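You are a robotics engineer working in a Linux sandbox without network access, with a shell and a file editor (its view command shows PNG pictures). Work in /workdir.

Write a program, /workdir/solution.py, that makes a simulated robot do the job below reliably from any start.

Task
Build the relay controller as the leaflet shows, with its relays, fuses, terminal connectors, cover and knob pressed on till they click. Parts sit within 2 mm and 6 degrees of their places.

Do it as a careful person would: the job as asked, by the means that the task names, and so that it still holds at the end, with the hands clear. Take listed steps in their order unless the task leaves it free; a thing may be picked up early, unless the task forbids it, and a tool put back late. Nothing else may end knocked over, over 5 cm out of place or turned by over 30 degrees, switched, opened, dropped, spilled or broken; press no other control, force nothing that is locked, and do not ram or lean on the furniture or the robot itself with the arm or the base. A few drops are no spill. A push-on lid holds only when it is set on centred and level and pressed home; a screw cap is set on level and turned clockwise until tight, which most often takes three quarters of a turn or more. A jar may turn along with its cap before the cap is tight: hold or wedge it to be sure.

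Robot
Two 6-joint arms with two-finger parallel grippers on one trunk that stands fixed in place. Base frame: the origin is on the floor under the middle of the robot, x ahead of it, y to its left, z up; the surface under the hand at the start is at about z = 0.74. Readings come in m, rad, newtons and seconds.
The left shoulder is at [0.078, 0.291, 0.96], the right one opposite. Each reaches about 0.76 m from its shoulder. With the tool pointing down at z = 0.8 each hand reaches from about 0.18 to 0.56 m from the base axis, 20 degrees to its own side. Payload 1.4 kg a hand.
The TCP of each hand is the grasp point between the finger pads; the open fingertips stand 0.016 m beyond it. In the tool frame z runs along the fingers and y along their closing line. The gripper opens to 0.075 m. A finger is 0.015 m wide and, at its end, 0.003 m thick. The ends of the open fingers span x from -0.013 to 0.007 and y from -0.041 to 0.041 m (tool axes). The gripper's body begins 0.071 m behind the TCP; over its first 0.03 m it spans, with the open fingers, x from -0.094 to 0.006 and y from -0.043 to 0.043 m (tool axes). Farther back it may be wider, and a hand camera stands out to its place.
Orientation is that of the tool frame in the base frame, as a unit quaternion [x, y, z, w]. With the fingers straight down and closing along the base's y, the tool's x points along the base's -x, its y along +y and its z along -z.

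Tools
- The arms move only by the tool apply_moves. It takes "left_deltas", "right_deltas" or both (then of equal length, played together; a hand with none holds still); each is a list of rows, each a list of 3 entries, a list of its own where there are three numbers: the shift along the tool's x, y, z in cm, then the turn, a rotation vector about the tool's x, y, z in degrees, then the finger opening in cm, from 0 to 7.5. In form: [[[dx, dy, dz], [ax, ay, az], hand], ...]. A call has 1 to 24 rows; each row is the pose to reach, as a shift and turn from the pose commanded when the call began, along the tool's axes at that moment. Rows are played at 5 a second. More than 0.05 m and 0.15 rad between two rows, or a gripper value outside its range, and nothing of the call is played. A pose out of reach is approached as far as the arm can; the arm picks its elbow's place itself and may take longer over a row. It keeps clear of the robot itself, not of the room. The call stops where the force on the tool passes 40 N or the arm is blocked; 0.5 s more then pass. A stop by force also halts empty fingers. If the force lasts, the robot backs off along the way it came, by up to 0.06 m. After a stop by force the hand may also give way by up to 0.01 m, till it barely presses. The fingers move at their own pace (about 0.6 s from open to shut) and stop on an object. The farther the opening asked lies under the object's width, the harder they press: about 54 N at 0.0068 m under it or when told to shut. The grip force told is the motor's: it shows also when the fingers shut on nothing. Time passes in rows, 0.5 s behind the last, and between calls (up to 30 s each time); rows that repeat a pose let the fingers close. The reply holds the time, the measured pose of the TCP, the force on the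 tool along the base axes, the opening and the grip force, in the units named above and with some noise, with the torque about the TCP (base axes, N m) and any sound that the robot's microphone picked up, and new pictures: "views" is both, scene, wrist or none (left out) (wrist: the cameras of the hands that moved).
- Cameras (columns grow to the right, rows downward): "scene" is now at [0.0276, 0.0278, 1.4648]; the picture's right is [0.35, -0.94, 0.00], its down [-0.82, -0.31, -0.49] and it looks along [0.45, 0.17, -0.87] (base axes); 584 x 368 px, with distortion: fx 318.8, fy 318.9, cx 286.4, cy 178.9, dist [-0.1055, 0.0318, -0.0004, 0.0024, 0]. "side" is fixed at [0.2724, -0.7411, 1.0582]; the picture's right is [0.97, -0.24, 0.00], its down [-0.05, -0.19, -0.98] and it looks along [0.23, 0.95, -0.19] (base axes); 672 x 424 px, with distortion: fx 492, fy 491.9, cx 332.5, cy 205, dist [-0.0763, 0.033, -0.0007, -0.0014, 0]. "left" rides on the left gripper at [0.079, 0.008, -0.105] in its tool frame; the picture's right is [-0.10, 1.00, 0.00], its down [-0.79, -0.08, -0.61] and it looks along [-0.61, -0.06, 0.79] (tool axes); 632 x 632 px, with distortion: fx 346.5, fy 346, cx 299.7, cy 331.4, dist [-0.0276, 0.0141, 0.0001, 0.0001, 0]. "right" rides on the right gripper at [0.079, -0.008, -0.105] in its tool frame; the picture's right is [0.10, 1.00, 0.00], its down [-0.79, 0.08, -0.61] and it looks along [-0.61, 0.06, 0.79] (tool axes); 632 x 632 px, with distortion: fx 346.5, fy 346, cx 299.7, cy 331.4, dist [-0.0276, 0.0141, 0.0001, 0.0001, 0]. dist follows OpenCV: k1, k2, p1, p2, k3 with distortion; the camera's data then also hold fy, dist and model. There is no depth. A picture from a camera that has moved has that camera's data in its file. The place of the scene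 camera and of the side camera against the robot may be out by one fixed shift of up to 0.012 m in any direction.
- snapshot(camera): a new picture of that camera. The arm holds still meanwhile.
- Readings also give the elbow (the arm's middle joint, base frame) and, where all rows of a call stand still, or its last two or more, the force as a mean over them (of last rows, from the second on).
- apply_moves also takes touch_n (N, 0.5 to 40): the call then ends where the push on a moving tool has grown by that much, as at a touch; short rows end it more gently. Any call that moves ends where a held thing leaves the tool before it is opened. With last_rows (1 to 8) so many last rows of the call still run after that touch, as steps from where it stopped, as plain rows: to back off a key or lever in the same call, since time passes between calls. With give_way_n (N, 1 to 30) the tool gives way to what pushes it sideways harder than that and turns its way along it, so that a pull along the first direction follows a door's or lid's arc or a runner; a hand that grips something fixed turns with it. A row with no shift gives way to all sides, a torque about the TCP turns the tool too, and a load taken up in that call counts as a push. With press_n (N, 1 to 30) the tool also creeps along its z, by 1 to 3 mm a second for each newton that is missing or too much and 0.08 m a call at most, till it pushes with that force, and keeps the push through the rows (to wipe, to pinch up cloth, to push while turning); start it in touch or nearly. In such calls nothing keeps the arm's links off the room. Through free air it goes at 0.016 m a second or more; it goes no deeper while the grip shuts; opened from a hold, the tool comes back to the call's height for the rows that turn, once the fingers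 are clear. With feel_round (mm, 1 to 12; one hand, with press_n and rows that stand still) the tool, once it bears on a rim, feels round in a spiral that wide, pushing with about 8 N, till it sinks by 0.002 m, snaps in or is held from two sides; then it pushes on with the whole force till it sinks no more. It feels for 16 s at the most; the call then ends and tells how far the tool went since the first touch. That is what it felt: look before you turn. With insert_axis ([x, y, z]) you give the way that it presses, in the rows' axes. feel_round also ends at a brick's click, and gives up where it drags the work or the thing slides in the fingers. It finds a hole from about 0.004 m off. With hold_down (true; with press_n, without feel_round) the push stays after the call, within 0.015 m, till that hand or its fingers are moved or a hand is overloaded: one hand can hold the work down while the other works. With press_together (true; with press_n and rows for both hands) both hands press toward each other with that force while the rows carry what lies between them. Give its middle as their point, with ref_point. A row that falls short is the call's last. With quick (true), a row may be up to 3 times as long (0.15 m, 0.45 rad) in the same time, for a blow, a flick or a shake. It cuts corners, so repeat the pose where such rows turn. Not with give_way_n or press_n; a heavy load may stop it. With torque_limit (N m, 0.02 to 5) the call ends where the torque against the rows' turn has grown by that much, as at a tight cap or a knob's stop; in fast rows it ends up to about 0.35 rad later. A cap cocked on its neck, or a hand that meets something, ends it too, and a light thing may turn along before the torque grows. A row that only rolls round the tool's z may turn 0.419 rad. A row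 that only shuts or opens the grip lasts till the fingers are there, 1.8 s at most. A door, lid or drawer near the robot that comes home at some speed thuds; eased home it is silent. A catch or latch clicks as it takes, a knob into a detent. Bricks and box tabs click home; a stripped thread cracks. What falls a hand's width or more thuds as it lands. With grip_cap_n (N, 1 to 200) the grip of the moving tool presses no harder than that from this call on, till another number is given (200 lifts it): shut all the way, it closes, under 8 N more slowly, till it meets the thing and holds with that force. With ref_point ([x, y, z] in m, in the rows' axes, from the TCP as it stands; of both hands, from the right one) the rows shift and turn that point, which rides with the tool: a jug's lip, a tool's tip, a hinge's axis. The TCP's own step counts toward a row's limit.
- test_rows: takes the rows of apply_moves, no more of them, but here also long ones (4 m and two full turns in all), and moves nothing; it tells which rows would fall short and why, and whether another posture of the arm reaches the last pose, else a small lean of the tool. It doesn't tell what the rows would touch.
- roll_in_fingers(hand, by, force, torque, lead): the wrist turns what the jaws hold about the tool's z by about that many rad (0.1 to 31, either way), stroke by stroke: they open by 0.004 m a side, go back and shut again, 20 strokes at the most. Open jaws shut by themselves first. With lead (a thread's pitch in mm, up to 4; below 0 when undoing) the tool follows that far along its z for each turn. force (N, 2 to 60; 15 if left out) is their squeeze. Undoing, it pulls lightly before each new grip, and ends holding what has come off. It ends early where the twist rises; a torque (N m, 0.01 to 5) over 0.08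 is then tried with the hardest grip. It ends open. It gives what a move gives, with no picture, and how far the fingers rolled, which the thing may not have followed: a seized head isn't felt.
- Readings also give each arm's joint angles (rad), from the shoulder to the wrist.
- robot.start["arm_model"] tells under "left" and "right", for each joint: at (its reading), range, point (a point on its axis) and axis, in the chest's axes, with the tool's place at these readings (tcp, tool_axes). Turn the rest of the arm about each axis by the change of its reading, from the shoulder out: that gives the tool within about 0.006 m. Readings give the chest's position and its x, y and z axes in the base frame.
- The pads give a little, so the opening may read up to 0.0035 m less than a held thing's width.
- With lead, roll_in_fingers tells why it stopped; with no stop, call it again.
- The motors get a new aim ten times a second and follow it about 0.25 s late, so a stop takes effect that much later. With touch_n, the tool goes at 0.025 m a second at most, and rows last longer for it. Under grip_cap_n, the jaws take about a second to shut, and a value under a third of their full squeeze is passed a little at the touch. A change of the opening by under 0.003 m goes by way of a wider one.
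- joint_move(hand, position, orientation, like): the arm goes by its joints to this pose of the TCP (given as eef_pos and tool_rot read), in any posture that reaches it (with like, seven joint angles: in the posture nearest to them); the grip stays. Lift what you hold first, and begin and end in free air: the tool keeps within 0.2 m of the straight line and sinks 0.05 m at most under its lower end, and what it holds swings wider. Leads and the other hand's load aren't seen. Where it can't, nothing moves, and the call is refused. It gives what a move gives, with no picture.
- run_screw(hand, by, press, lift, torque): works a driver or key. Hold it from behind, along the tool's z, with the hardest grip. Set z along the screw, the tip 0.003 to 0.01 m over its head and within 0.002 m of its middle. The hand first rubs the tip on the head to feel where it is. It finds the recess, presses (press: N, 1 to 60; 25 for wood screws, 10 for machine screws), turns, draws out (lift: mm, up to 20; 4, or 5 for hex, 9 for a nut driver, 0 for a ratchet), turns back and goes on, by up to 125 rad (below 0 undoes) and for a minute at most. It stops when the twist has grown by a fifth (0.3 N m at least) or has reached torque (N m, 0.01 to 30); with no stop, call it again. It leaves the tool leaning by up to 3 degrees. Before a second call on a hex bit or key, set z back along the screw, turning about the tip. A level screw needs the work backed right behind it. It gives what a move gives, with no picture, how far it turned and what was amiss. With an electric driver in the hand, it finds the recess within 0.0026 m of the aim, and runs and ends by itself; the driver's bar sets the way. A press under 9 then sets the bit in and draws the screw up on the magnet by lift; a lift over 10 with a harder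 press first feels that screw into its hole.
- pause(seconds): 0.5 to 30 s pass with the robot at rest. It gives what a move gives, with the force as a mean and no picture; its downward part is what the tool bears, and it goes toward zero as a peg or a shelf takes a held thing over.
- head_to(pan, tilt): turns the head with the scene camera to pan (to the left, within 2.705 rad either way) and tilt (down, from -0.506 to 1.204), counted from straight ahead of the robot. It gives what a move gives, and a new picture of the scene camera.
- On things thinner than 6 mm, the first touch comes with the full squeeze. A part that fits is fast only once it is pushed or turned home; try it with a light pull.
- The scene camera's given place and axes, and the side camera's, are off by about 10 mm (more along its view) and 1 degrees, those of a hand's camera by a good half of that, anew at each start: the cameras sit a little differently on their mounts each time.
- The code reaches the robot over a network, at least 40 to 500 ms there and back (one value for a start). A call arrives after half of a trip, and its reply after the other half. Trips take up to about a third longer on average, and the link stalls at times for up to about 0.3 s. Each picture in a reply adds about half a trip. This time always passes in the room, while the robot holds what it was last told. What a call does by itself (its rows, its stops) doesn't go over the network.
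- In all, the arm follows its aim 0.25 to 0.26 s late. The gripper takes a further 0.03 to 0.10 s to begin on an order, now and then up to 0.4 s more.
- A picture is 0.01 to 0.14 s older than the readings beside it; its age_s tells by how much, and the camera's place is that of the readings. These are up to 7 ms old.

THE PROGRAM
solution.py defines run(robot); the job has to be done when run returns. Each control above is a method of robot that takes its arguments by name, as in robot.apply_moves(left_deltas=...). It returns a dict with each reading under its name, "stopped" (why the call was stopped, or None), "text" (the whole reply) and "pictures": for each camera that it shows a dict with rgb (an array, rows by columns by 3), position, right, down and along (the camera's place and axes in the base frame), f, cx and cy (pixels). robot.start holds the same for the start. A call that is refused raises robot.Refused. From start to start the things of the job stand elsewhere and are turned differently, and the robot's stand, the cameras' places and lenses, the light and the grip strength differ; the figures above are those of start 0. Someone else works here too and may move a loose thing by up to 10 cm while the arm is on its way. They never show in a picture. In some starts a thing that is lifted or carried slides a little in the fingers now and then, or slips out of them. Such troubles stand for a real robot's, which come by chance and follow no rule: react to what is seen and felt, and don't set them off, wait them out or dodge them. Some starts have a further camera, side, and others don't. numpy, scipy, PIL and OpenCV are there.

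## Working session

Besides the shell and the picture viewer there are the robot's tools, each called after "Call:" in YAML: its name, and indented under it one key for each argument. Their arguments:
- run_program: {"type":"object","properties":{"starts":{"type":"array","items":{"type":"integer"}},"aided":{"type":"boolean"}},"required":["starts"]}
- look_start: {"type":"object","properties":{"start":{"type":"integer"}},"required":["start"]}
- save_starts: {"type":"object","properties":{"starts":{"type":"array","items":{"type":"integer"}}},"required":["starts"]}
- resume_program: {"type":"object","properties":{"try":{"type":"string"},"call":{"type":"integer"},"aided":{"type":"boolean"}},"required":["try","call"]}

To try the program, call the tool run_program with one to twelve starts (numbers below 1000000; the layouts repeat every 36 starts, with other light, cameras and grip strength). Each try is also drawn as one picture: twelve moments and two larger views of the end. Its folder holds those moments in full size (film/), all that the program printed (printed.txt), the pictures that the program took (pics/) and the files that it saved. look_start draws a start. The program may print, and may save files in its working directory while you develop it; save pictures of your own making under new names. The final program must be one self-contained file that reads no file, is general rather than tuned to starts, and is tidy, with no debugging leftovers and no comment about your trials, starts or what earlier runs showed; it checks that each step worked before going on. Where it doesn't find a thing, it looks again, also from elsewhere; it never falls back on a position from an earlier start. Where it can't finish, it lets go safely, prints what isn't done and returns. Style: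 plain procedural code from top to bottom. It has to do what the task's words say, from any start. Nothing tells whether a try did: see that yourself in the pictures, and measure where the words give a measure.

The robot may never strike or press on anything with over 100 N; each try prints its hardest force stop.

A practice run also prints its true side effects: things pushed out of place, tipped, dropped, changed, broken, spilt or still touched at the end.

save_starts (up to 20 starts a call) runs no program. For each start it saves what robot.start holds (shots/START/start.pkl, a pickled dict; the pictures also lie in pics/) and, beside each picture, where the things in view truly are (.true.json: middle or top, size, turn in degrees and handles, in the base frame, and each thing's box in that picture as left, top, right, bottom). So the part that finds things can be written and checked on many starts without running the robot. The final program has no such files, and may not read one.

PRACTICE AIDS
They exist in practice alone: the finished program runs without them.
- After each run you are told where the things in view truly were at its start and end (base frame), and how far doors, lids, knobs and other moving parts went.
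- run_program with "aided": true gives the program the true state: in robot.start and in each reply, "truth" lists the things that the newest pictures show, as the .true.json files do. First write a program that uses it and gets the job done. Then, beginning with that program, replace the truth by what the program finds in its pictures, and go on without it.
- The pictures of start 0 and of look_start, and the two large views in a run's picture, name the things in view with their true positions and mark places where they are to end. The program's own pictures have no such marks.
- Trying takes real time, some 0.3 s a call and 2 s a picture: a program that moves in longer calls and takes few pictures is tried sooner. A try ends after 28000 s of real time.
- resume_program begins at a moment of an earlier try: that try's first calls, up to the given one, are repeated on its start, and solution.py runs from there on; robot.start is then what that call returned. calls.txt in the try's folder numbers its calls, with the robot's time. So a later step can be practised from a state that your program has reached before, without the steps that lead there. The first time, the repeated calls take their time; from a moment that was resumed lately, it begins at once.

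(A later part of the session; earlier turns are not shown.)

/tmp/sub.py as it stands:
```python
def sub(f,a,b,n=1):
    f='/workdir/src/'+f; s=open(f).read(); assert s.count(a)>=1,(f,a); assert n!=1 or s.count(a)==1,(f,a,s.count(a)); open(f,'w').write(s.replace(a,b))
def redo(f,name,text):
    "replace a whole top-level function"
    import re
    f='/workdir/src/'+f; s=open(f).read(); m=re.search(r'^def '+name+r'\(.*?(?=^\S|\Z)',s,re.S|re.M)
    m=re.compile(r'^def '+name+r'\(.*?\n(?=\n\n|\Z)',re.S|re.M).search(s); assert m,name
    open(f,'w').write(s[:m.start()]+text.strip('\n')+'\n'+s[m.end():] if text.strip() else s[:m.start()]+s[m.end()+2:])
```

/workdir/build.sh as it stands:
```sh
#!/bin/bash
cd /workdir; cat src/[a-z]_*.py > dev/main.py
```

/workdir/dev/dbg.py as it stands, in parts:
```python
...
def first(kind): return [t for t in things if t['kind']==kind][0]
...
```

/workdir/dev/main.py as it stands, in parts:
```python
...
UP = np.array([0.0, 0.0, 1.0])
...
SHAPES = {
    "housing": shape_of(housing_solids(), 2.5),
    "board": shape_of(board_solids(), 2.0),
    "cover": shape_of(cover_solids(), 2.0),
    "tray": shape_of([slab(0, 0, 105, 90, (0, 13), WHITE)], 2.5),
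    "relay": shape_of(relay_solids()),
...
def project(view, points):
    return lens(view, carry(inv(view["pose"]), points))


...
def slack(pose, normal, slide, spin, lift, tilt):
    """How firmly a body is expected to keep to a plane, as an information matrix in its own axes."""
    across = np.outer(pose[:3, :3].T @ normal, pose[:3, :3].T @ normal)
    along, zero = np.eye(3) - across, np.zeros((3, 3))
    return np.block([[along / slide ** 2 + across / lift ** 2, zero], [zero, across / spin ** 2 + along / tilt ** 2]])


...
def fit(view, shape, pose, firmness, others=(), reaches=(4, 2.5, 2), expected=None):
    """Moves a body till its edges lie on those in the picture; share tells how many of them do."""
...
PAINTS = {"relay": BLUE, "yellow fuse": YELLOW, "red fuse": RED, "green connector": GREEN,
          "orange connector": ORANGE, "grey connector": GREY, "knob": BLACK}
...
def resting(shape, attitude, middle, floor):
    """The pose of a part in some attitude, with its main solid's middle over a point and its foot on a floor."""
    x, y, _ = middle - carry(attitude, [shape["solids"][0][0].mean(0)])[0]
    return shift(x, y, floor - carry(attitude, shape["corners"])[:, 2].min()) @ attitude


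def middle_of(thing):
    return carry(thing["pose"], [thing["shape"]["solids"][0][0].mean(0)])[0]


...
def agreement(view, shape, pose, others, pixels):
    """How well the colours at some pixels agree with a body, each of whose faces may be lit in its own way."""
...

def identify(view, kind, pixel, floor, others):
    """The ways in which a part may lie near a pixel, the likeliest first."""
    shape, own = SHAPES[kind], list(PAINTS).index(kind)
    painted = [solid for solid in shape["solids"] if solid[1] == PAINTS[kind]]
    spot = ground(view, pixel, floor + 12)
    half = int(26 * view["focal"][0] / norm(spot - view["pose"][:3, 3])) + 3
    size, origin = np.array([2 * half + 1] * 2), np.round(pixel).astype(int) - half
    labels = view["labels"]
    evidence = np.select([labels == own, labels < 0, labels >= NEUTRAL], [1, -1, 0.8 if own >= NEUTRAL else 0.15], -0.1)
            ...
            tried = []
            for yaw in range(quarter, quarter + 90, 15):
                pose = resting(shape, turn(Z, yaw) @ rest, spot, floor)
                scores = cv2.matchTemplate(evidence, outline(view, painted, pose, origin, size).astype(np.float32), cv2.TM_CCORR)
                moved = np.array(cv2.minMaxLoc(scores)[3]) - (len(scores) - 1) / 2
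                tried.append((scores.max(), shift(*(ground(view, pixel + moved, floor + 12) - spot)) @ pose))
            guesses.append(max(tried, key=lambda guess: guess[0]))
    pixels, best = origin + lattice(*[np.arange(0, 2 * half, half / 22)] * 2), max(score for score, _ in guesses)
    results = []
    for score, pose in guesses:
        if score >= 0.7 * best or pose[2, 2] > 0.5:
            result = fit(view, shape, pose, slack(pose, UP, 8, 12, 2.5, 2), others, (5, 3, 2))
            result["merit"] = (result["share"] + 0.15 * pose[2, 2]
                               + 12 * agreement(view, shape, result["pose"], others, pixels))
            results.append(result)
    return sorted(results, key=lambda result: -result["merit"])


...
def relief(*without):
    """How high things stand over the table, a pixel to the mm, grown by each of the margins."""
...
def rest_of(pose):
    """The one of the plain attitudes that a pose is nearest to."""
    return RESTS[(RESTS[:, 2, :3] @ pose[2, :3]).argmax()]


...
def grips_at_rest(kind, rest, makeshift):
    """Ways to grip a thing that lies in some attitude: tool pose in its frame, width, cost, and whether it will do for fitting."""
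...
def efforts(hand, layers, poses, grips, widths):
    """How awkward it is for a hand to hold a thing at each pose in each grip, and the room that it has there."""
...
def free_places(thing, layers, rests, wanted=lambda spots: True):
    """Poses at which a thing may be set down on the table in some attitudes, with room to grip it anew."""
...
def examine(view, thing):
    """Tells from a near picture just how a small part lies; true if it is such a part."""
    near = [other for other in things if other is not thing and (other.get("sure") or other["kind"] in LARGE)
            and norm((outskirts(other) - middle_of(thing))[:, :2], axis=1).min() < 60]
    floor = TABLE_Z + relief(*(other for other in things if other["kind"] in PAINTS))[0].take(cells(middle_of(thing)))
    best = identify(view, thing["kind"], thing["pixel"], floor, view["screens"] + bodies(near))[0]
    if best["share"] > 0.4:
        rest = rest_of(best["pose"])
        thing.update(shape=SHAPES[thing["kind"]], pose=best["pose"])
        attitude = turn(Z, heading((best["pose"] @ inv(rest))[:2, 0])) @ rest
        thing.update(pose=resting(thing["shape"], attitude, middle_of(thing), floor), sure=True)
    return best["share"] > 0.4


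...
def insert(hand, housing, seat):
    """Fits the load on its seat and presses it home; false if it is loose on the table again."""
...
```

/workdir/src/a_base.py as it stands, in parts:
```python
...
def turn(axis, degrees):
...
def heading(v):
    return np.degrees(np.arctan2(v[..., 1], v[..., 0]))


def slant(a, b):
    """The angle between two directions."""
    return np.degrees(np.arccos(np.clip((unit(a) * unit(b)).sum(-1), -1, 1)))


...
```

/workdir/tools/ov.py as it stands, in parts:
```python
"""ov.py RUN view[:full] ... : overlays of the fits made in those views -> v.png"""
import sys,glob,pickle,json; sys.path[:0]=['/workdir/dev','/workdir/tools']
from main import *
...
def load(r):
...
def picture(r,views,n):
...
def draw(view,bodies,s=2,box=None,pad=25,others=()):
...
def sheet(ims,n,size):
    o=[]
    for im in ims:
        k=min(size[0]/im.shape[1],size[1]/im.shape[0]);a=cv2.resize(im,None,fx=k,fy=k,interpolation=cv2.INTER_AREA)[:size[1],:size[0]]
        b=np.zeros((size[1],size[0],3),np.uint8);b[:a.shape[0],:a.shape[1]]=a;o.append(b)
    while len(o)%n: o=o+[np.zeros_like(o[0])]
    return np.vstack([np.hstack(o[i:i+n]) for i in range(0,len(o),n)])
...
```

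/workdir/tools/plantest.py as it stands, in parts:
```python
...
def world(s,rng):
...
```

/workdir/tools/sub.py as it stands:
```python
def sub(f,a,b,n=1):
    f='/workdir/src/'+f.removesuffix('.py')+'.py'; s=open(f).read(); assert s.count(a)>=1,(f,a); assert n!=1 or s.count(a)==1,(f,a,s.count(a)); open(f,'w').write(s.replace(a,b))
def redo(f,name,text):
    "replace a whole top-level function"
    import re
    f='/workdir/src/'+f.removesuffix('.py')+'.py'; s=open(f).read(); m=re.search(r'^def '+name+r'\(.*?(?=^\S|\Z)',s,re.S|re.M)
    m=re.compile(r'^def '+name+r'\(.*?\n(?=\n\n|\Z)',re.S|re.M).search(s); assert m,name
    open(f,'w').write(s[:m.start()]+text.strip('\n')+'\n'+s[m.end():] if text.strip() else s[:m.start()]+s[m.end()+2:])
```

View /workdir/v.png

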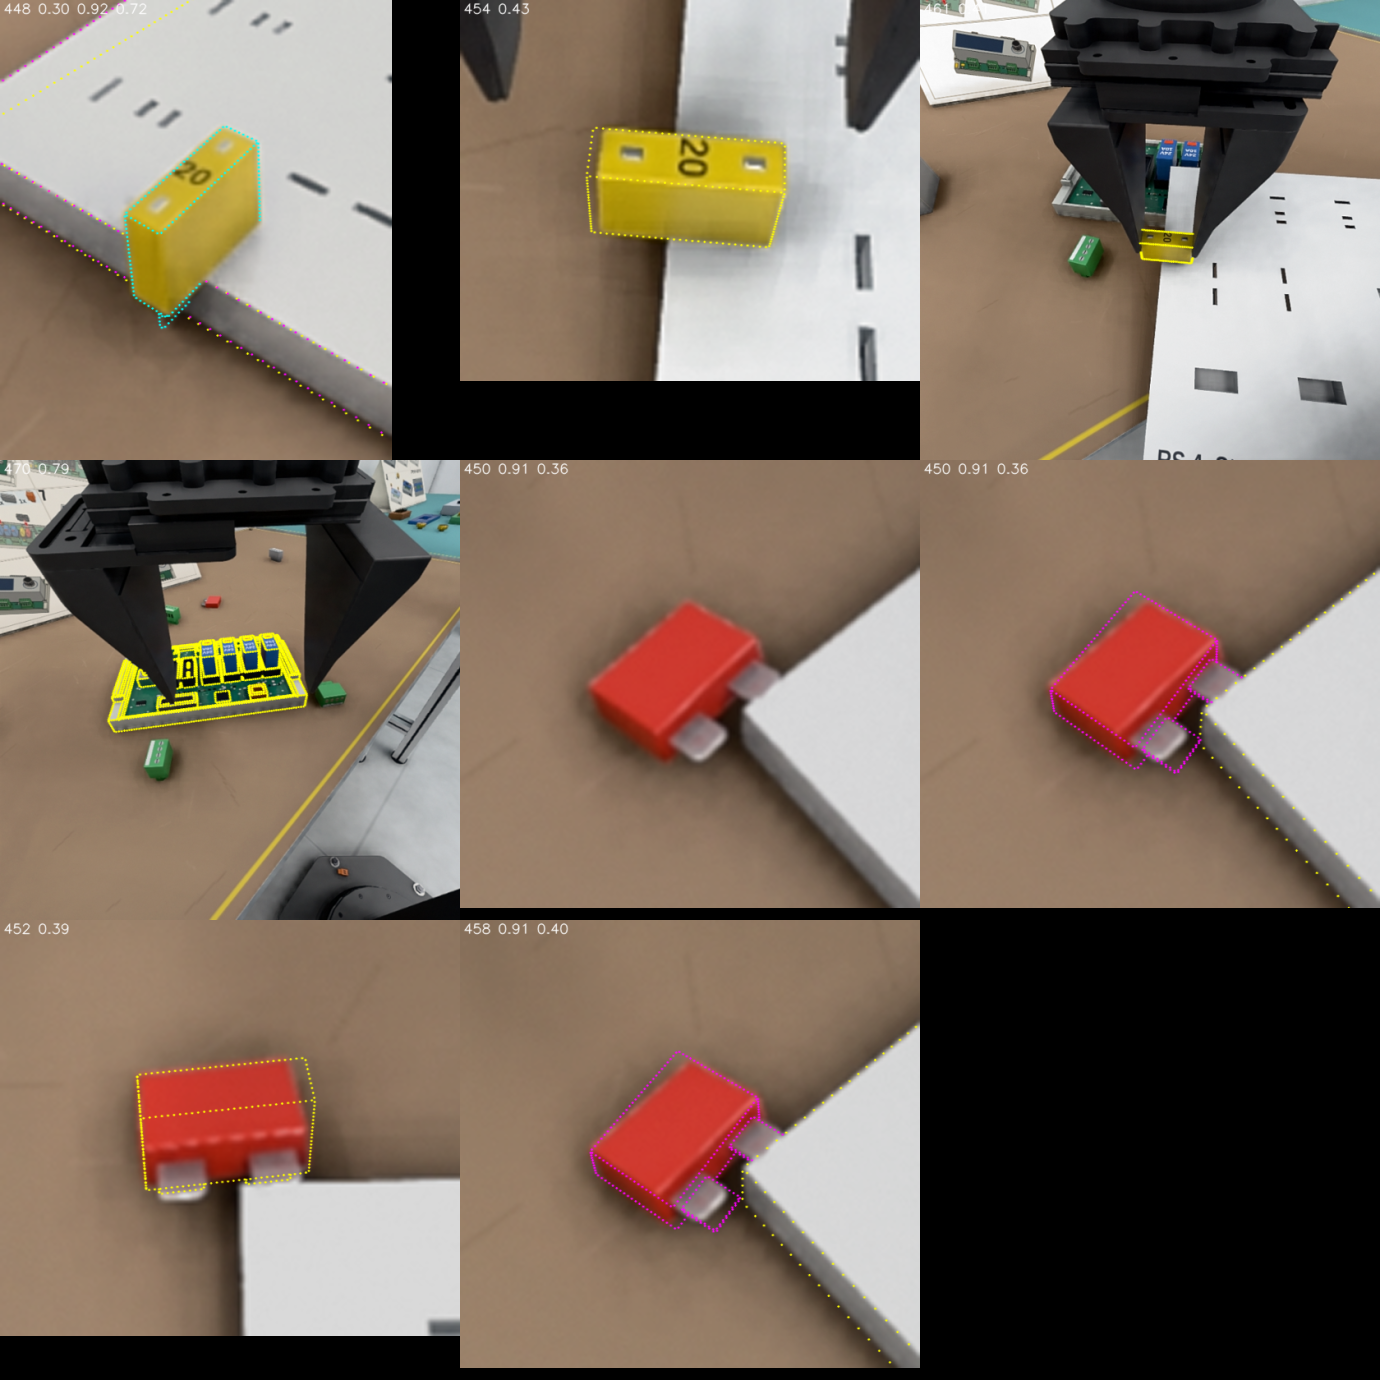

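```bash
cd /workdir; export OMP_NUM_THREADS=1; cat > /tmp/e.py <<'E'
import sys; sys.path.insert(0,'/workdir/tools')
from sub import *
sub('f_parts','''    results = []
    for score, pose in guesses:
        if score >= 0.7 * best or pose[2, 2] > 0.5:
            result = fit(view, shape, pose, slack(pose, UP, 8, 12, 2.5, 2), others, (5, 3, 2))
            result["merit"] = (result["share"] + 0.15 * pose[2, 2]
                               + 12 * agreement(view, shape, result["pose"], others, pixels))
            results.append(result)
    return sorted(results, key=lambda result: -result["merit"])
''','''    results = ranked(view, shape, [pose for score, pose in guesses if score >= 0.7 * best or pose[2, 2] > 0.5], 2, others, pixels)
    if results[0]["share"] < 0.5:   # it may lean on something
        leaning = [resting(shape, result["pose"] @ turn(axis, angle), middle_of(dict(result, shape=shape)), floor)
                   for result in results[:4] for axis in (X, Y, Z) for angle in (-18, 18) if abs(result["pose"][2, axis]) < 0.5]
        results = [result for result in ranked(view, shape, leaning, 8, others, pixels)[:1] if result["share"] > 0.6] + results
    return results
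''')
sub('f_parts','''def identify(''','''def ranked(view, shape, poses, tilt, others, pixels):
    """The fits of a part that start from some poses, the likeliest first."""
    results = [fit(view, shape, pose, slack(pose, UP, 8, 12, 2.5, tilt), others, (5, 3, 2)) for pose in poses]
    for result, pose in zip(results, poses):
        result["merit"] = result["share"] + 0.15 * pose[2, 2] + 12 * agreement(view, shape, result["pose"], others, pixels)
    return sorted(results, key=lambda result: -result["merit"])


def identify(''')
sub('j_world','''        rest = rest_of(best["pose"])
        thing.update(shape=SHAPES[thing["kind"]], pose=best["pose"])
        attitude = turn(Z, heading((best["pose"] @ inv(rest))[:2, 0])) @ rest
''','''        attitude, rest = best["pose"], rest_of(best["pose"])
        thing.update(shape=SHAPES[thing["kind"]], pose=attitude)
        if slant(attitude[2, :3], rest[2, :3]) < 11:
            attitude = turn(Z, heading((attitude @ inv(rest))[:2, 0])) @ rest
''')
E
python /tmp/e.py; ./build.sh; cat > tools/idtest.py <<'E'
"""idtest.py RUN... : reruns identify on the logged views with a low share"""
import sys,time; sys.path[:0]=['/workdir/dev','/workdir/tools']
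from ov import *
np.set_printoptions(precision=1,suppress=True,linewidth=200)
ims=[]
for r in sys.argv[1:]:
    views,fits=load(r)
    for n,F in fits.items():
        for tag,sh,pose,share in F:
            if tag!='identify' or share>=.5: continue
            kind=[k for k in PAINTS if np.allclose(SHAPES[k]['high'],sh['high']) and tuple(SHAPES[k]['solids'][0][1])==tuple(sh['solids'][0][1])][0]
            v=picture(r,views,n);mid=middle_of(dict(shape=sh,pose=pose));px=project(v,[mid])[0]
            others=v['screens']+[(f[1],f[2]) for f in F if f[0]!='identify' and f[3]>.55]
            t=time.time();b=identify(v,kind,px,740,others)[0];rest=rest_of(b['pose'])
            T=[x for x in views[n][2] or [] if all(w in x['name'] for w in kind.split()) and norm(np.array(x['centre'])*1000-mid)<30]
            print(r,n,kind,f"{share:.2f} -> {b['share']:.2f} lean {slant(b['pose'][2,:3],rest[2,:3]):.0f} tilt {slant(b['pose'][:3,2],UP):.0f} true {[x['tilt'] for x in T]} {time.time()-t:.1f}s")
            if b['share']>.6: ims.append(draw(v,[(SHAPES[kind],b['pose'])],0,None,30,others))
if ims: cv2.imwrite('/workdir/v.png',sheet(ims[:12],4,(300,300)))
E
python tools/idtest.py 032_start154 031_start139 036_start180 036_start184 036_start207 032_start175
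```

```text
032_start154 111 yellow fuse 0.00 -> 0.03 lean 0 tilt 90 true [] 0.5s
032_start154 137 yellow fuse 0.04 -> 0.00 lean 0 tilt 90 true [] 0.7s
032_start154 196 yellow fuse 0.00 -> 0.01 lean 0 tilt 90 true [] 0.5s
032_start154 315 yellow fuse 0.01 -> 0.01 lean 0 tilt 180 true [] 1.0s
032_start154 360 yellow fuse 0.00 -> 0.00 lean 0 tilt 90 true [] 0.5s
032_start154 362 yellow fuse 0.00 -> 0.00 lean 0 tilt 0 true [] 0.6s
032_start154 364 yellow fuse 0.00 -> 0.01 lean 0 tilt 90 true [] 0.5s
032_start154 366 yellow fuse 0.00 -> 0.00 lean 0 tilt 90 true [] 0.5s
032_start154 450 red fuse 0.36 -> 0.67 lean 20 tilt 110 true [109] 0.6s
032_start154 452 red fuse 0.39 -> 0.23 lean 3 tilt 93 true [109] 0.6s
032_start154 458 red fuse 0.40 -> 0.60 lean 19 tilt 109 true [109] 0.6s
032_start154 460 red fuse 0.36 -> 0.36 lean 4 tilt 4 true [109] 0.6s
032_start154 466 red fuse 0.34 -> 0.68 lean 20 tilt 110 true [109] 0.6s
032_start154 468 red fuse 0.35 -> 0.78 lean 20 tilt 109 true [109] 0.6sTraceback (most recent call last):
  File "/workdir/tools/idtest.py", line 11, in <module>
    kind=[k for k in PAINTS if np.allclose(SHAPES[k]['high'],sh['high']) and tuple(SHAPES[k]['solids'][0][1])==tuple(sh['solids'][0][1])][0]
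         ~~~~~~~~~~~~~~~~~~~~~~~~~~~~~~~~~~~~~~~~~~~~~~~~~~~~~~~~~~~~~~~~~~~~~~~~~~~~~~~~~~~~~~~~~~~~~~~~~~~~~~~~~~~~~~~~~~~~~~~~~~~~~~~~^^^
IndexError: list index out of range
```

View /workdir/v.png

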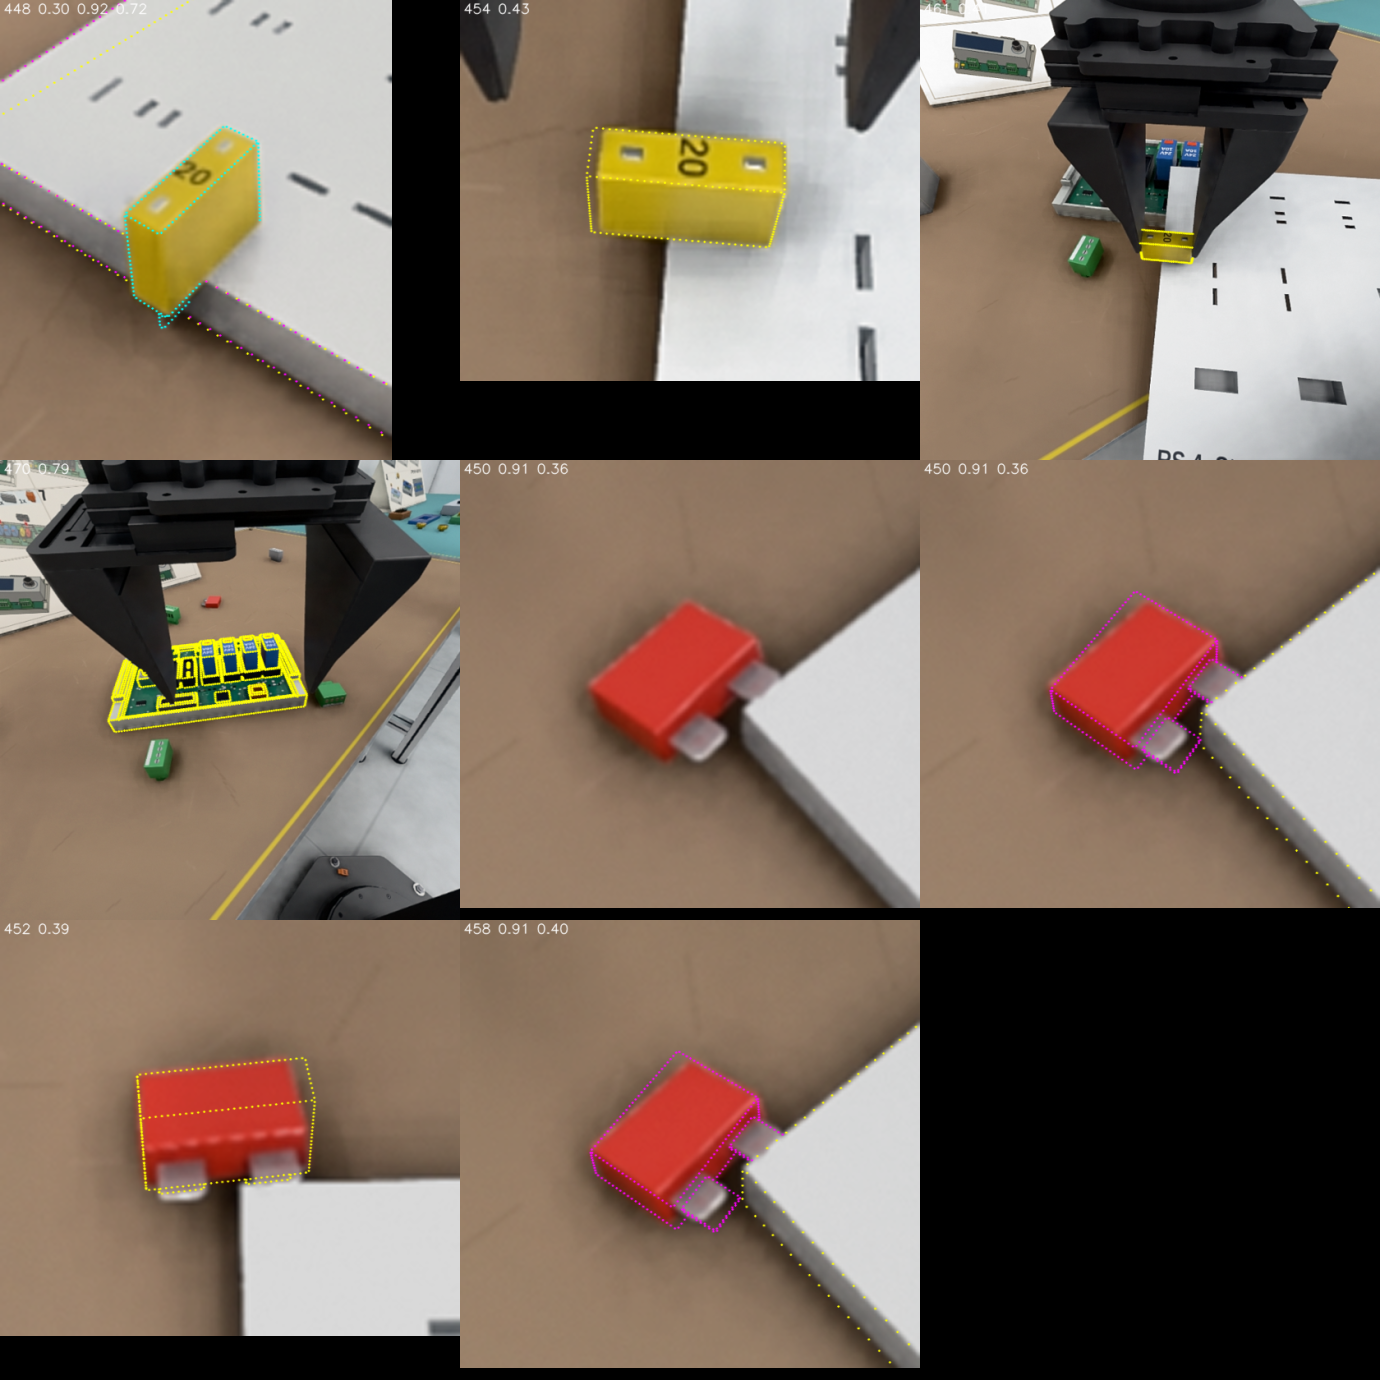

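```bash
cd /workdir; export OMP_NUM_THREADS=1; sed -i "s#kind=\[k for k in PAINTS if .*#kind=min(PAINTS,key=lambda k:norm(np.subtract(PAINTS[k],sh['solids'][0][1])))#; s#share>=.5: continue#not .1<share<.56: continue#" tools/idtest.py; cat >> tools/idtest.py <<'E'
E
cat > /tmp/t.py <<'E'
import sys; sys.path[:0]=['/workdir/dev','/workdir/tools']
import main as M
f=M.ranked
def g(*a):
    r=f(*a);print('   ',[(round(x['merit'],2),round(x['share'],2),round(M.slant(x['pose'][:3,2],M.UP))) for x in r[:6]]);return r
M.ranked=g
sys.argv=['x','032_start154','031_start139'];exec(open('/workdir/tools/idtest.py').read())
E
python /tmp/t.py | sed 's/np.float64//g'
```

```text
    [((10.24), (0.35), 92), ((10.24), (0.35), 92), ((9.78), (0.25), 2), ((9.78), (0.25), 2), ((9.69), (0.25), 91), ((9.69), (0.25), 91)]
    [((10.73), (0.67), 110), ((10.73), (0.67), 110), ((10.45), (0.46), 97), ((10.45), (0.46), 97), ((10.03), (0.4), 21), ((10.03), (0.4), 21)]
032_start154 450 red fuse 0.36 -> 0.67 lean 20 tilt 110 true [109] 0.6s
    [((8.62), (0.23), 93), ((8.62), (0.23), 93), ((8.58), (0.3), 4), ((8.58), (0.3), 4), ((8.46), (0.33), 86), ((8.45), (0.32), 86)]
    [((8.88), (0.4), 98), ((8.88), (0.4), 98), ((8.66), (0.35), 11), ((8.66), (0.35), 11), ((8.61), (0.24), 109), ((8.61), (0.24), 109)]
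032_start154 452 red fuse 0.39 -> 0.23 lean 3 tilt 93 true [109] 0.6s
    [((10.38), (0.4), 92), ((10.38), (0.4), 92), ((9.96), (0.26), 3), ((9.96), (0.26), 3), ((9.81), (0.17), 2), ((9.81), (0.16), 2)]
    [((10.78), (0.6), 109), ((10.77), (0.6), 109), ((10.51), (0.44), 97), ((10.51), (0.44), 97), ((10.18), (0.41), 19), ((10.18), (0.41), 19)]
032_start154 458 red fuse 0.40 -> 0.60 lean 19 tilt 109 true [109] 0.6s
    [((10.31), (0.36), 4), ((10.31), (0.36), 4), ((10.13), (0.28), 2), ((10.13), (0.28), 2), ((10.13), (0.39), 83), ((10.13), (0.39), 83)]
    [((10.29), (0.36), 13), ((10.29), (0.36), 13), ((10.24), (0.34), 10), ((10.23), (0.34), 10), ((10.11), (0.23), 5), ((10.1), (0.23), 5)]
032_start154 460 red fuse 0.36 -> 0.36 lean 4 tilt 4 true [109] 0.6s
    [((10.13), (0.29), 91), ((10.11), (0.29), 91), ((9.84), (0.26), 2), ((9.84), (0.26), 2), ((9.74), (0.18), 1), ((9.74), (0.18), 1)]
    [((10.79), (0.68), 110), ((10.79), (0.68), 110), ((10.79), (0.68), 110), ((10.75), (0.64), 110), ((10.71), (0.65), 110), ((10.7), (0.64), 110)]
032_start154 466 red fuse 0.34 -> 0.68 lean 20 tilt 110 true [109] 0.6s
    [((10.14), (0.35), 4), ((10.14), (0.35), 4), ((10.01), (0.28), 93), ((10.01), (0.28), 93), ((9.93), (0.39), 83), ((9.93), (0.39), 83)]
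    [((10.81), (0.78), 109), ((10.81), (0.78), 109), ((10.56), (0.56), 110), ((10.54), (0.54), 110), ((10.41), (0.44), 99), ((10.41), (0.44), 99)]
032_start154 468 red fuse 0.35 -> 0.78 lean 20 tilt 109 true [109] 0.6s
    [((10.23), (0.85), 1), ((9.6), (0.5), 4), ((9.55), (0.41), 179), ((9.43), (0.44), 178), ((9.33), (0.41), 91), ((9.03), (0.27), 87)]
031_start139 127 relay 0.50 -> 0.85 lean 1 tilt 1 true [0] 0.3s
    [((9.24), (0.33), 94), ((9.24), (0.33), 94), ((8.71), (0.16), 90), ((8.69), (0.16), 90), ((8.48), (0.25), 91), ((8.48), (0.25), 91)]
    [((9.77), (0.68), 109), ((9.77), (0.68), 109), ((9.75), (0.7), 110), ((9.74), (0.69), 110), ((9.51), (0.45), 103), ((9.48), (0.42), 104)]
031_start139 277 red fuse 0.37 -> 0.68 lean 19 tilt 109 true [110] 0.6s
    [((0.92), (0.21), 1), ((0.85), (0.15), 5), ((0.8), (0.22), 90), ((0.76), (0.12), 1), ((0.73), (0.18), 95), ((0.68), (0.14), 91)]
    [((1.18), (0.43), 32), ((0.88), (0.23), 22), ((0.83), (0.18), 77), ((0.83), (0.23), 96), ((0.82), (0.22), 15), ((0.75), (0.11), 15)]
031_start139 424 grey connector 0.19 -> 0.21 lean 1 tilt 1 true [] 0.8s
    [((1.09), (0.14), 89), ((1.09), (0.14), 89), ((0.96), (0.14), 1), ((0.96), (0.14), 1), ((0.96), (0.16), 90), ((0.96), (0.16), 90)]
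    [((1.16), (0.17), 72), ((1.15), (0.17), 72), ((1.11), (0.19), 83), ((1.11), (0.18), 84), ((1.08), (0.26), 18), ((1.08), (0.26), 18)]
031_start139 424 red fuse 0.14 -> 0.14 lean 1 tilt 89 true [] 0.6s
    [((2.38), (0.21), 1), ((2.38), (0.21), 1), ((1.92), (0.14), 177), ((1.92), (0.14), 177), ((1.89), (0.19), 90), ((1.89), (0.19), 90)]
    [((2.49), (0.23), 18), ((2.49), (0.22), 18), ((2.46), (0.22), 19), ((2.39), (0.18), 11), ((2.37), (0.17), 2), ((2.33), (0.2), 21)]
031_start139 426 yellow fuse 0.15 -> 0.21 lean 1 tilt 1 true [] 0.6s
    [((1.09), (0.23), 1), ((0.93), (0.15), 3), ((0.88), (0.14), 2), ((0.87), (0.23), 95), ((0.87), (0.15), 89), ((0.86), (0.13), 90)]
    [((1.08), (0.17), 18), ((0.95), (0.24), 17), ((0.92), (0.16), 86), ((0.91), (0.18), 22), ((0.89), (0.14), 20), ((0.87), (0.15), 10)]
031_start139 426 grey connector 0.21 -> 0.23 lean 1 tilt 1 true [0] 0.8s
    [((1.07), (0.17), 90), ((1.07), (0.17), 90), ((1.06), (0.16), 90), ((1.06), (0.16), 90), ((0.58), (0.1), 179), ((0.58), (0.1), 179)]
    [((0.97), (0.13), 66), ((0.97), (0.11), 110), ((0.97), (0.11), 110), ((0.97), (0.13), 66), ((0.81), (0.14), 115), ((0.8), (0.13), 115)]
031_start139 426 red fuse 0.14 -> 0.17 lean 4 tilt 90 true [] 0.6s
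    [((2.41), (0.22), 2), ((2.41), (0.21), 1), ((1.9), (0.16), 90), ((1.9), (0.16), 90), ((1.88), (0.07), 180), ((1.88), (0.08), 180)]
    [((2.54), (0.21), 20), ((2.54), (0.21), 21), ((2.49), (0.2), 19), ((2.49), (0.2), 19), ((2.29), (0.15), 15), ((2.29), (0.14), 15)]
031_start139 428 yellow fuse 0.11 -> 0.22 lean 2 tilt 2 true [] 0.6s
    [((2.31), (0.04), 2), ((2.02), (0.03), 1), ((1.92), (0.04), 179), ((1.89), (0.03), 179), ((1.82), (0.06), 89), ((1.64), (0.05), 90)]
    [((2.09), (0.04), 7), ((2.08), (0.03), 19), ((2.06), (0.05), 166), ((2.0), (0.05), 169), ((1.98), (0.04), 17), ((1.95), (0.04), 22)]
031_start139 428 relay 0.13 -> 0.04 lean 2 tilt 2 true [] 0.6s
    [((0.52), (0.15), 2), ((0.5), (0.24), 90), ((0.5), (0.24), 90), ((0.5), (0.24), 90), ((0.5), (0.24), 90), ((0.33), (0.18), 91)]
    [((0.63), (0.2), 23), ((0.55), (0.22), 67), ((0.55), (0.22), 67), ((0.55), (0.22), 67), ((0.53), (0.17), 17), ((0.5), (0.17), 15)]
031_start139 428 knob 0.27 -> 0.15 lean 2 tilt 2 true [] 0.5s
    [((1.1), (0.15), 90), ((1.1), (0.15), 90), ((1.03), (0.16), 90), ((1.03), (0.16), 90), ((0.78), (0.16), 0), ((0.78), (0.16), 0)]
    [((1.17), (0.18), 72), ((1.17), (0.18), 72), ((1.1), (0.16), 84), ((1.1), (0.16), 84), ((1.06), (0.15), 108), ((1.06), (0.15), 108)]
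031_start139 428 red fuse 0.17 -> 0.15 lean 2 tilt 90 true [] 0.6s
    [((3.3), (0.2), 95), ((3.21), (0.23), 3), ((3.15), (0.17), 96), ((3.15), (0.17), 84), ((3.12), (0.16), 84), ((3.09), (0.11), 90)]
    [((3.89), (0.17), 98), ((3.59), (0.16), 116), ((3.54), (0.21), 82), ((3.52), (0.23), 103), ((3.52), (0.21), 107), ((3.42), (0.21), 98)]
031_start139 430 relay 0.20 -> 0.20 lean 5 tilt 95 true [] 0.6s
    [((1.01), (0.09), 91), ((0.97), (0.09), 89), ((0.96), (0.08), 90), ((0.96), (0.09), 91), ((0.91), (0.1), 89), ((0.89), (0.1), 1)]
    [((1.17), (0.07), 76), ((1.14), (0.08), 101), ((1.05), (0.07), 97), ((1.03), (0.08), 73), ((0.97), (0.07), 78), ((0.93), (0.1), 91)]
031_start139 430 relay 0.12 -> 0.09 lean 1 tilt 91 true [] 0.6s
    [((0.47), (0.11), 3), ((0.38), (0.13), 89), ((0.38), (0.13), 89), ((0.38), (0.13), 89), ((0.38), (0.13), 89), ((0.35), (0.19), 91)]
    [((0.58), (0.13), 26), ((0.53), (0.19), 10), ((0.47), (0.14), 10), ((0.43), (0.13), 17), ((0.39), (0.14), 76), ((0.39), (0.14), 76)]
031_start139 430 knob 0.15 -> 0.11 lean 3 tilt 3 true [] 0.5s
    [((0.46), (0.08), 0), ((0.44), (0.14), 91), ((0.44), (0.14), 91), ((0.44), (0.14), 91), ((0.44), (0.14), 91), ((0.43), (0.19), 90)]
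    [((0.57), (0.22), 23), ((0.56), (0.22), 15), ((0.52), (0.16), 76), ((0.52), (0.16), 76), ((0.52), (0.13), 18), ((0.52), (0.16), 75)]
031_start139 430 knob 0.21 -> 0.08 lean 0 tilt 0 true [] 0.5s
    [((1.78), (0.25), 2), ((1.65), (0.22), 90), ((1.65), (0.22), 90), ((1.65), (0.22), 90), ((1.65), (0.22), 90), ((1.64), (0.24), 90)]
    [((1.92), (0.32), 17), ((1.86), (0.3), 19), ((1.8), (0.21), 17), ((1.8), (0.29), 11), ((1.76), (0.32), 95), ((1.76), (0.32), 95)]
031_start139 430 knob 0.25 -> 0.25 lean 2 tilt 2 true [] 0.5s
    [((0.7), (0.15), 92), ((0.7), (0.15), 92), ((0.69), (0.38), 6), ((0.69), (0.38), 6), ((0.64), (0.1), 180), ((0.64), (0.1), 180)]
    [((1.07), (0.19), 64), ((1.07), (0.19), 64), ((1.02), (0.2), 108), ((1.02), (0.2), 108), ((0.71), (0.1), 88), ((0.71), (0.11), 88)]
031_start139 430 red fuse 0.17 -> 0.15 lean 2 tilt 92 true [] 0.6s
    [((0.43), (0.19), 89), ((0.43), (0.19), 89), ((0.43), (0.19), 89), ((0.43), (0.19), 89), ((0.42), (0.08), 0), ((0.36), (0.14), 91)]
    [((0.48), (0.12), 73), ((0.48), (0.12), 73), ((0.48), (0.12), 73), ((0.48), (0.12), 73), ((0.37), (0.13), 85), ((0.37), (0.13), 85)]
031_start139 432 knob 0.22 -> 0.19 lean 1 tilt 89 true [] 0.5s
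    [((0.5), (0.15), 2), ((0.36), (0.21), 90), ((0.36), (0.21), 90), ((0.36), (0.21), 90), ((0.36), (0.21), 90), ((0.33), (0.13), 90)]
    [((0.6), (0.19), 21), ((0.52), (0.11), 10), ((0.46), (0.11), 22), ((0.39), (0.2), 79), ((0.39), (0.2), 79), ((0.39), (0.2), 79)]
031_start139 432 knob 0.17 -> 0.15 lean 2 tilt 2 true [] 0.5s
    [((1.14), (0.2), 88), ((1.14), (0.2), 88), ((1.0), (0.16), 90), ((1.0), (0.16), 90), ((0.84), (0.23), 3), ((0.84), (0.23), 3)]
    [((1.19), (0.23), 66), ((1.19), (0.23), 66), ((1.11), (0.17), 86), ((1.11), (0.17), 86), ((1.03), (0.19), 96), ((1.03), (0.19), 96)]
031_start139 432 red fuse 0.17 -> 0.20 lean 4 tilt 88 true [] 0.6s
    [((1.41), (0.12), 2), ((1.39), (0.12), 2), ((1.35), (0.13), 1), ((1.33), (0.13), 1), ((1.22), (0.16), 88), ((1.21), (0.15), 88)]
    [((1.58), (0.11), 13), ((1.55), (0.09), 13), ((1.53), (0.11), 14), ((1.53), (0.1), 14), ((1.43), (0.12), 3), ((1.37), (0.05), 22)]
031_start139 434 relay 0.15 -> 0.12 lean 2 tilt 2 true [] 0.6s
    [((1.75), (0.08), 89), ((1.67), (0.06), 89), ((1.59), (0.12), 89), ((1.59), (0.13), 87), ((1.51), (0.16), 90), ((1.51), (0.09), 90)]
    [((1.8), (0.06), 85), ((1.76), (0.12), 92), ((1.72), (0.11), 68), ((1.68), (0.05), 107), ((1.62), (0.1), 87), ((1.62), (0.07), 66)]
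031_start139 434 grey connector 0.12 -> 0.08 lean 2 tilt 89 true [] 0.7s
    [((0.47), (0.11), 0), ((0.34), (0.22), 89), ((0.34), (0.22), 89), ((0.34), (0.22), 89), ((0.34), (0.22), 89), ((0.33), (0.09), 90)]
    [((0.52), (0.2), 23), ((0.51), (0.14), 12), ((0.47), (0.14), 12), ((0.4), (0.13), 17), ((0.37), (0.2), 78), ((0.37), (0.2), 78)]
031_start139 434 knob 0.15 -> 0.11 lean 0 tilt 0 true [] 0.5s
    [((1.09), (0.16), 90), ((1.09), (0.16), 90), ((1.08), (0.14), 90), ((1.07), (0.14), 90), ((0.84), (0.34), 6), ((0.84), (0.34), 6)]
    [((1.18), (0.24), 66), ((1.18), (0.24), 66), ((1.15), (0.19), 85), ((1.15), (0.19), 85), ((1.07), (0.19), 118), ((1.05), (0.17), 109)]
031_start139 434 red fuse 0.17 -> 0.16 lean 4 tilt 90 true [] 0.6s
    [((0.76), (0.16), 89), ((0.76), (0.16), 89), ((0.74), (0.11), 90), ((0.74), (0.11), 90), ((0.62), (0.37), 7), ((0.62), (0.37), 7)]
    [((0.78), (0.15), 78), ((0.78), (0.15), 78), ((0.75), (0.22), 67), ((0.74), (0.22), 67), ((0.73), (0.19), 98), ((0.73), (0.19), 98)]
031_start139 434 red fuse 0.17 -> 0.16 lean 5 tilt 89 true [] 0.6s
    [((5.94), (0.29), 90), ((5.94), (0.28), 90), ((5.93), (0.28), 90), ((5.93), (0.28), 90), ((5.91), (0.21), 90), ((5.83), (0.17), 90)]
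    [((6.73), (0.41), 77), ((6.72), (0.4), 77), ((6.68), (0.38), 78), ((6.68), (0.37), 78), ((6.1), (0.35), 77), ((6.09), (0.34), 77)]
031_start139 441 relay 0.26 -> 0.29 lean 0 tilt 90 true [] 0.6s
    [((1.66), (0.1), 3), ((1.65), (0.13), 1), ((1.64), (0.14), 1), ((1.63), (0.12), 3), ((1.47), (0.08), 89), ((1.46), (0.17), 87)]
    [((1.85), (0.08), 13), ((1.82), (0.09), 13), ((1.78), (0.1), 13), ((1.78), (0.09), 16), ((1.69), (0.14), 2), ((1.65), (0.1), 2)]
031_start139 441 relay 0.13 -> 0.10 lean 3 tilt 3 true [] 0.7s
    [((0.55), (0.17), 2), ((0.47), (0.09), 2), ((0.45), (0.07), 1), ((0.44), (0.05), 0), ((0.37), (0.08), 90), ((0.37), (0.09), 89)]
    [((0.53), (0.13), 21), ((0.51), (0.12), 9), ((0.51), (0.09), 19), ((0.49), (0.13), 18), ((0.48), (0.09), 9), ((0.48), (0.14), 23)]
031_start139 441 grey connector 0.11 -> 0.17 lean 2 tilt 2 true [] 0.8s
    [((0.36), (0.06), 0), ((0.27), (0.12), 90), ((0.27), (0.12), 90), ((0.27), (0.12), 90), ((0.27), (0.12), 90), ((0.26), (0.14), 90)]
    [((0.41), (0.15), 27), ((0.37), (0.11), 27), ((0.32), (0.11), 26), ((0.32), (0.06), 22), ((0.31), (0.1), 71), ((0.31), (0.1), 71)]
031_start139 441 knob 0.16 -> 0.06 lean 0 tilt 0 true [] 0.5s
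    [((1.05), (0.24), 88), ((1.05), (0.24), 88), ((1.04), (0.24), 88), ((1.04), (0.24), 88), ((1.02), (0.34), 4), ((1.02), (0.34), 4)]
    [((1.0), (0.21), 62), ((1.0), (0.21), 62), ((1.0), (0.2), 62), ((1.0), (0.21), 62), ((0.91), (0.12), 88), ((0.9), (0.12), 88)]
031_start139 441 red fuse 0.22 -> 0.24 lean 5 tilt 88 true [] 0.6s
    [((0.69), (0.11), 90), ((0.68), (0.11), 90), ((0.68), (0.16), 90), ((0.68), (0.16), 90), ((0.68), (0.16), 90), ((0.68), (0.16), 90)]
    [((0.94), (0.18), 69), ((0.94), (0.17), 69), ((0.85), (0.18), 108), ((0.85), (0.18), 108), ((0.65), (0.14), 92), ((0.65), (0.14), 92)]
031_start139 441 red fuse 0.17 -> 0.11 lean 3 tilt 90 true [] 0.6s
    [((2.35), (0.16), 4), ((2.34), (0.15), 4), ((1.84), (0.24), 173), ((1.84), (0.24), 173), ((1.62), (0.08), 90), ((1.62), (0.08), 90)]
    [((2.31), (0.2), 19), ((2.31), (0.17), 17), ((2.29), (0.17), 21), ((2.27), (0.16), 20), ((2.05), (0.26), 164), ((2.05), (0.09), 25)]
031_start139 452 yellow fuse 0.22 -> 0.16 lean 4 tilt 4 true [] 0.6s
    [((3.88), (0.19), 87), ((3.64), (0.17), 90), ((3.62), (0.08), 89), ((3.6), (0.08), 1), ((3.52), (0.22), 90), ((3.46), (0.09), 90)]
    [((3.92), (0.2), 82), ((3.9), (0.21), 17), ((3.88), (0.18), 82), ((3.81), (0.19), 73), ((3.77), (0.15), 83), ((3.71), (0.23), 70)]
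031_start139 452 green connector 0.20 -> 0.19 lean 3 tilt 87 true [] 0.7s
    [((1.31), (0.17), 91), ((1.27), (0.21), 92), ((1.26), (0.12), 90), ((1.24), (0.14), 92), ((1.01), (0.14), 91), ((0.99), (0.15), 88)]
    [((1.57), (0.23), 71), ((1.31), (0.23), 103), ((1.29), (0.17), 91), ((1.25), (0.16), 78), ((1.22), (0.14), 81), ((1.16), (0.12), 76)]
031_start139 452 grey connector 0.16 -> 0.17 lean 1 tilt 91 true [] 0.8s
    [((3.13), (0.21), 89), ((3.13), (0.21), 89), ((3.13), (0.21), 89), ((3.13), (0.21), 89), ((3.03), (0.12), 1), ((2.99), (0.11), 90)]
    [((3.1), (0.15), 88), ((3.1), (0.15), 88), ((3.1), (0.15), 88), ((3.1), (0.15), 88), ((3.08), (0.15), 88), ((3.08), (0.15), 88)]
031_start139 452 knob 0.10 -> 0.21 lean 1 tilt 89 true [] 0.5s
    [((1.84), (0.11), 1), ((1.83), (0.09), 2), ((1.8), (0.13), 2), ((1.79), (0.12), 2), ((1.66), (0.11), 90), ((1.65), (0.13), 87)]
    [((2.01), (0.14), 21), ((1.99), (0.13), 21), ((1.93), (0.08), 9), ((1.93), (0.11), 6), ((1.92), (0.08), 14), ((1.85), (0.15), 7)]
031_start139 452 relay 0.11 -> 0.11 lean 1 tilt 1 true [] 0.7s
    [((0.73), (0.27), 91), ((0.73), (0.27), 91), ((0.63), (0.18), 89), ((0.62), (0.18), 89), ((0.56), (0.13), 92), ((0.56), (0.13), 92)]
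    [((0.82), (0.23), 76), ((0.82), (0.22), 76), ((0.7), (0.14), 88), ((0.67), (0.17), 106), ((0.67), (0.17), 106), ((0.66), (0.15), 88)]
031_start139 452 red fuse 0.17 -> 0.27 lean 4 tilt 91 true [110] 0.6s
    [((1.05), (0.32), 91), ((1.05), (0.31), 91), ((1.02), (0.28), 89), ((1.02), (0.28), 89), ((0.91), (0.29), 6), ((0.91), (0.29), 6)]
    [((0.91), (0.15), 75), ((0.91), (0.15), 75), ((0.85), (0.15), 114), ((0.85), (0.15), 114), ((0.56), (0.1), 91), ((0.56), (0.09), 91)]
031_start139 452 red fuse 0.25 -> 0.32 lean 4 tilt 91 true [] 0.6s
```

```bash
cd /workdir; export OMP_NUM_THREADS=1; cat > /tmp/t.py <<'E'
import sys; sys.path[:0]=['/workdir/dev','/workdir/tools']
from plantest import *
np.set_printoptions(precision=1,suppress=True,linewidth=200)
world(29,np.random.default_rng(29));t=first('yellow fuse');print(t['pose'][:3,3],first('tray')['pose'][:3,3])
print([(x['kind'],x['pose'][:2,3].round()) for x in things if norm(x['pose'][:2,3]-t['pose'][:2,3])<170])
L=relief(t)
G=grips_at_rest('yellow fuse',RESTS[0],True);grips,widths,costs,fits=map(np.array,zip(*G))
for h in SIDE:
    c,g=efforts(h,L,t['pose'][None],grips,widths)
    P=free_places(t,L,RESTS[1:3]);c2,_=efforts(h,L,P,grips,widths)
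    for i in np.argsort(c[0])[:60]:
        T=t['pose']@grips[i]
        if np.isfinite(c[0,i]) and slant(T[:3,2],-UP)>30 and widths[i] in (9,29): print(h,widths[i],'pitch',round(slant(T[:3,2],-UP)),'dir',round(heading(T[:2,2])),'cam',round(heading(T[:2,0])),round(c[0,i]),'onward',c2[:,i].min().round())
E
python /tmp/t.py
```

```text
[443.  -98.  745.9] [ 430. -200.  740.]
[('green connector', array([294., -65.])), ('green connector', array([536.,  27.])), ('red fuse', array([526., -63.])), ('tray', array([ 430., -200.])), ('yellow fuse', array([443., -98.]))]
left 29 pitch 32 dir -30 cam 150 7 onward inf
left 9 pitch 32 dir -90 cam 90 7 onward inf
left 29 pitch 32 dir 0 cam 180 7 onward inf
left 29 pitch 45 dir -30 cam 150 8 onward inf
left 9 pitch 45 dir -90 cam 90 9 onward inf
left 29 pitch 45 dir 0 cam 180 9 onward inf
left 9 pitch 52 dir -90 cam 90 10 onward inf
left 29 pitch 52 dir -30 cam 150 12 onward inf
left 29 pitch 55 dir -30 cam 150 12 onward inf
right 29 pitch 32 dir 0 cam 180 6 onward inf
right 29 pitch 32 dir 30 cam -150 6 onward inf
right 29 pitch 32 dir -30 cam 150 6 onward inf
right 9 pitch 32 dir 90 cam -90 6 onward inf
right 29 pitch 45 dir 0 cam 180 9 onward inf
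right 29 pitch 45 dir 30 cam -150 9 onward inf
right 29 pitch 45 dir -30 cam 150 9 onward inf
right 9 pitch 45 dir 90 cam -90 9 onward inf
right 29 pitch 52 dir -30 cam 150 12 onward inf
right 29 pitch 52 dir 30 cam -150 12 onward inf
right 9 pitch 52 dir 90 cam -90 12 onward inf
right 29 pitch 55 dir -30 cam 150 13 onward inf
right 29 pitch 55 dir 30 cam -150 13 onward inf
```

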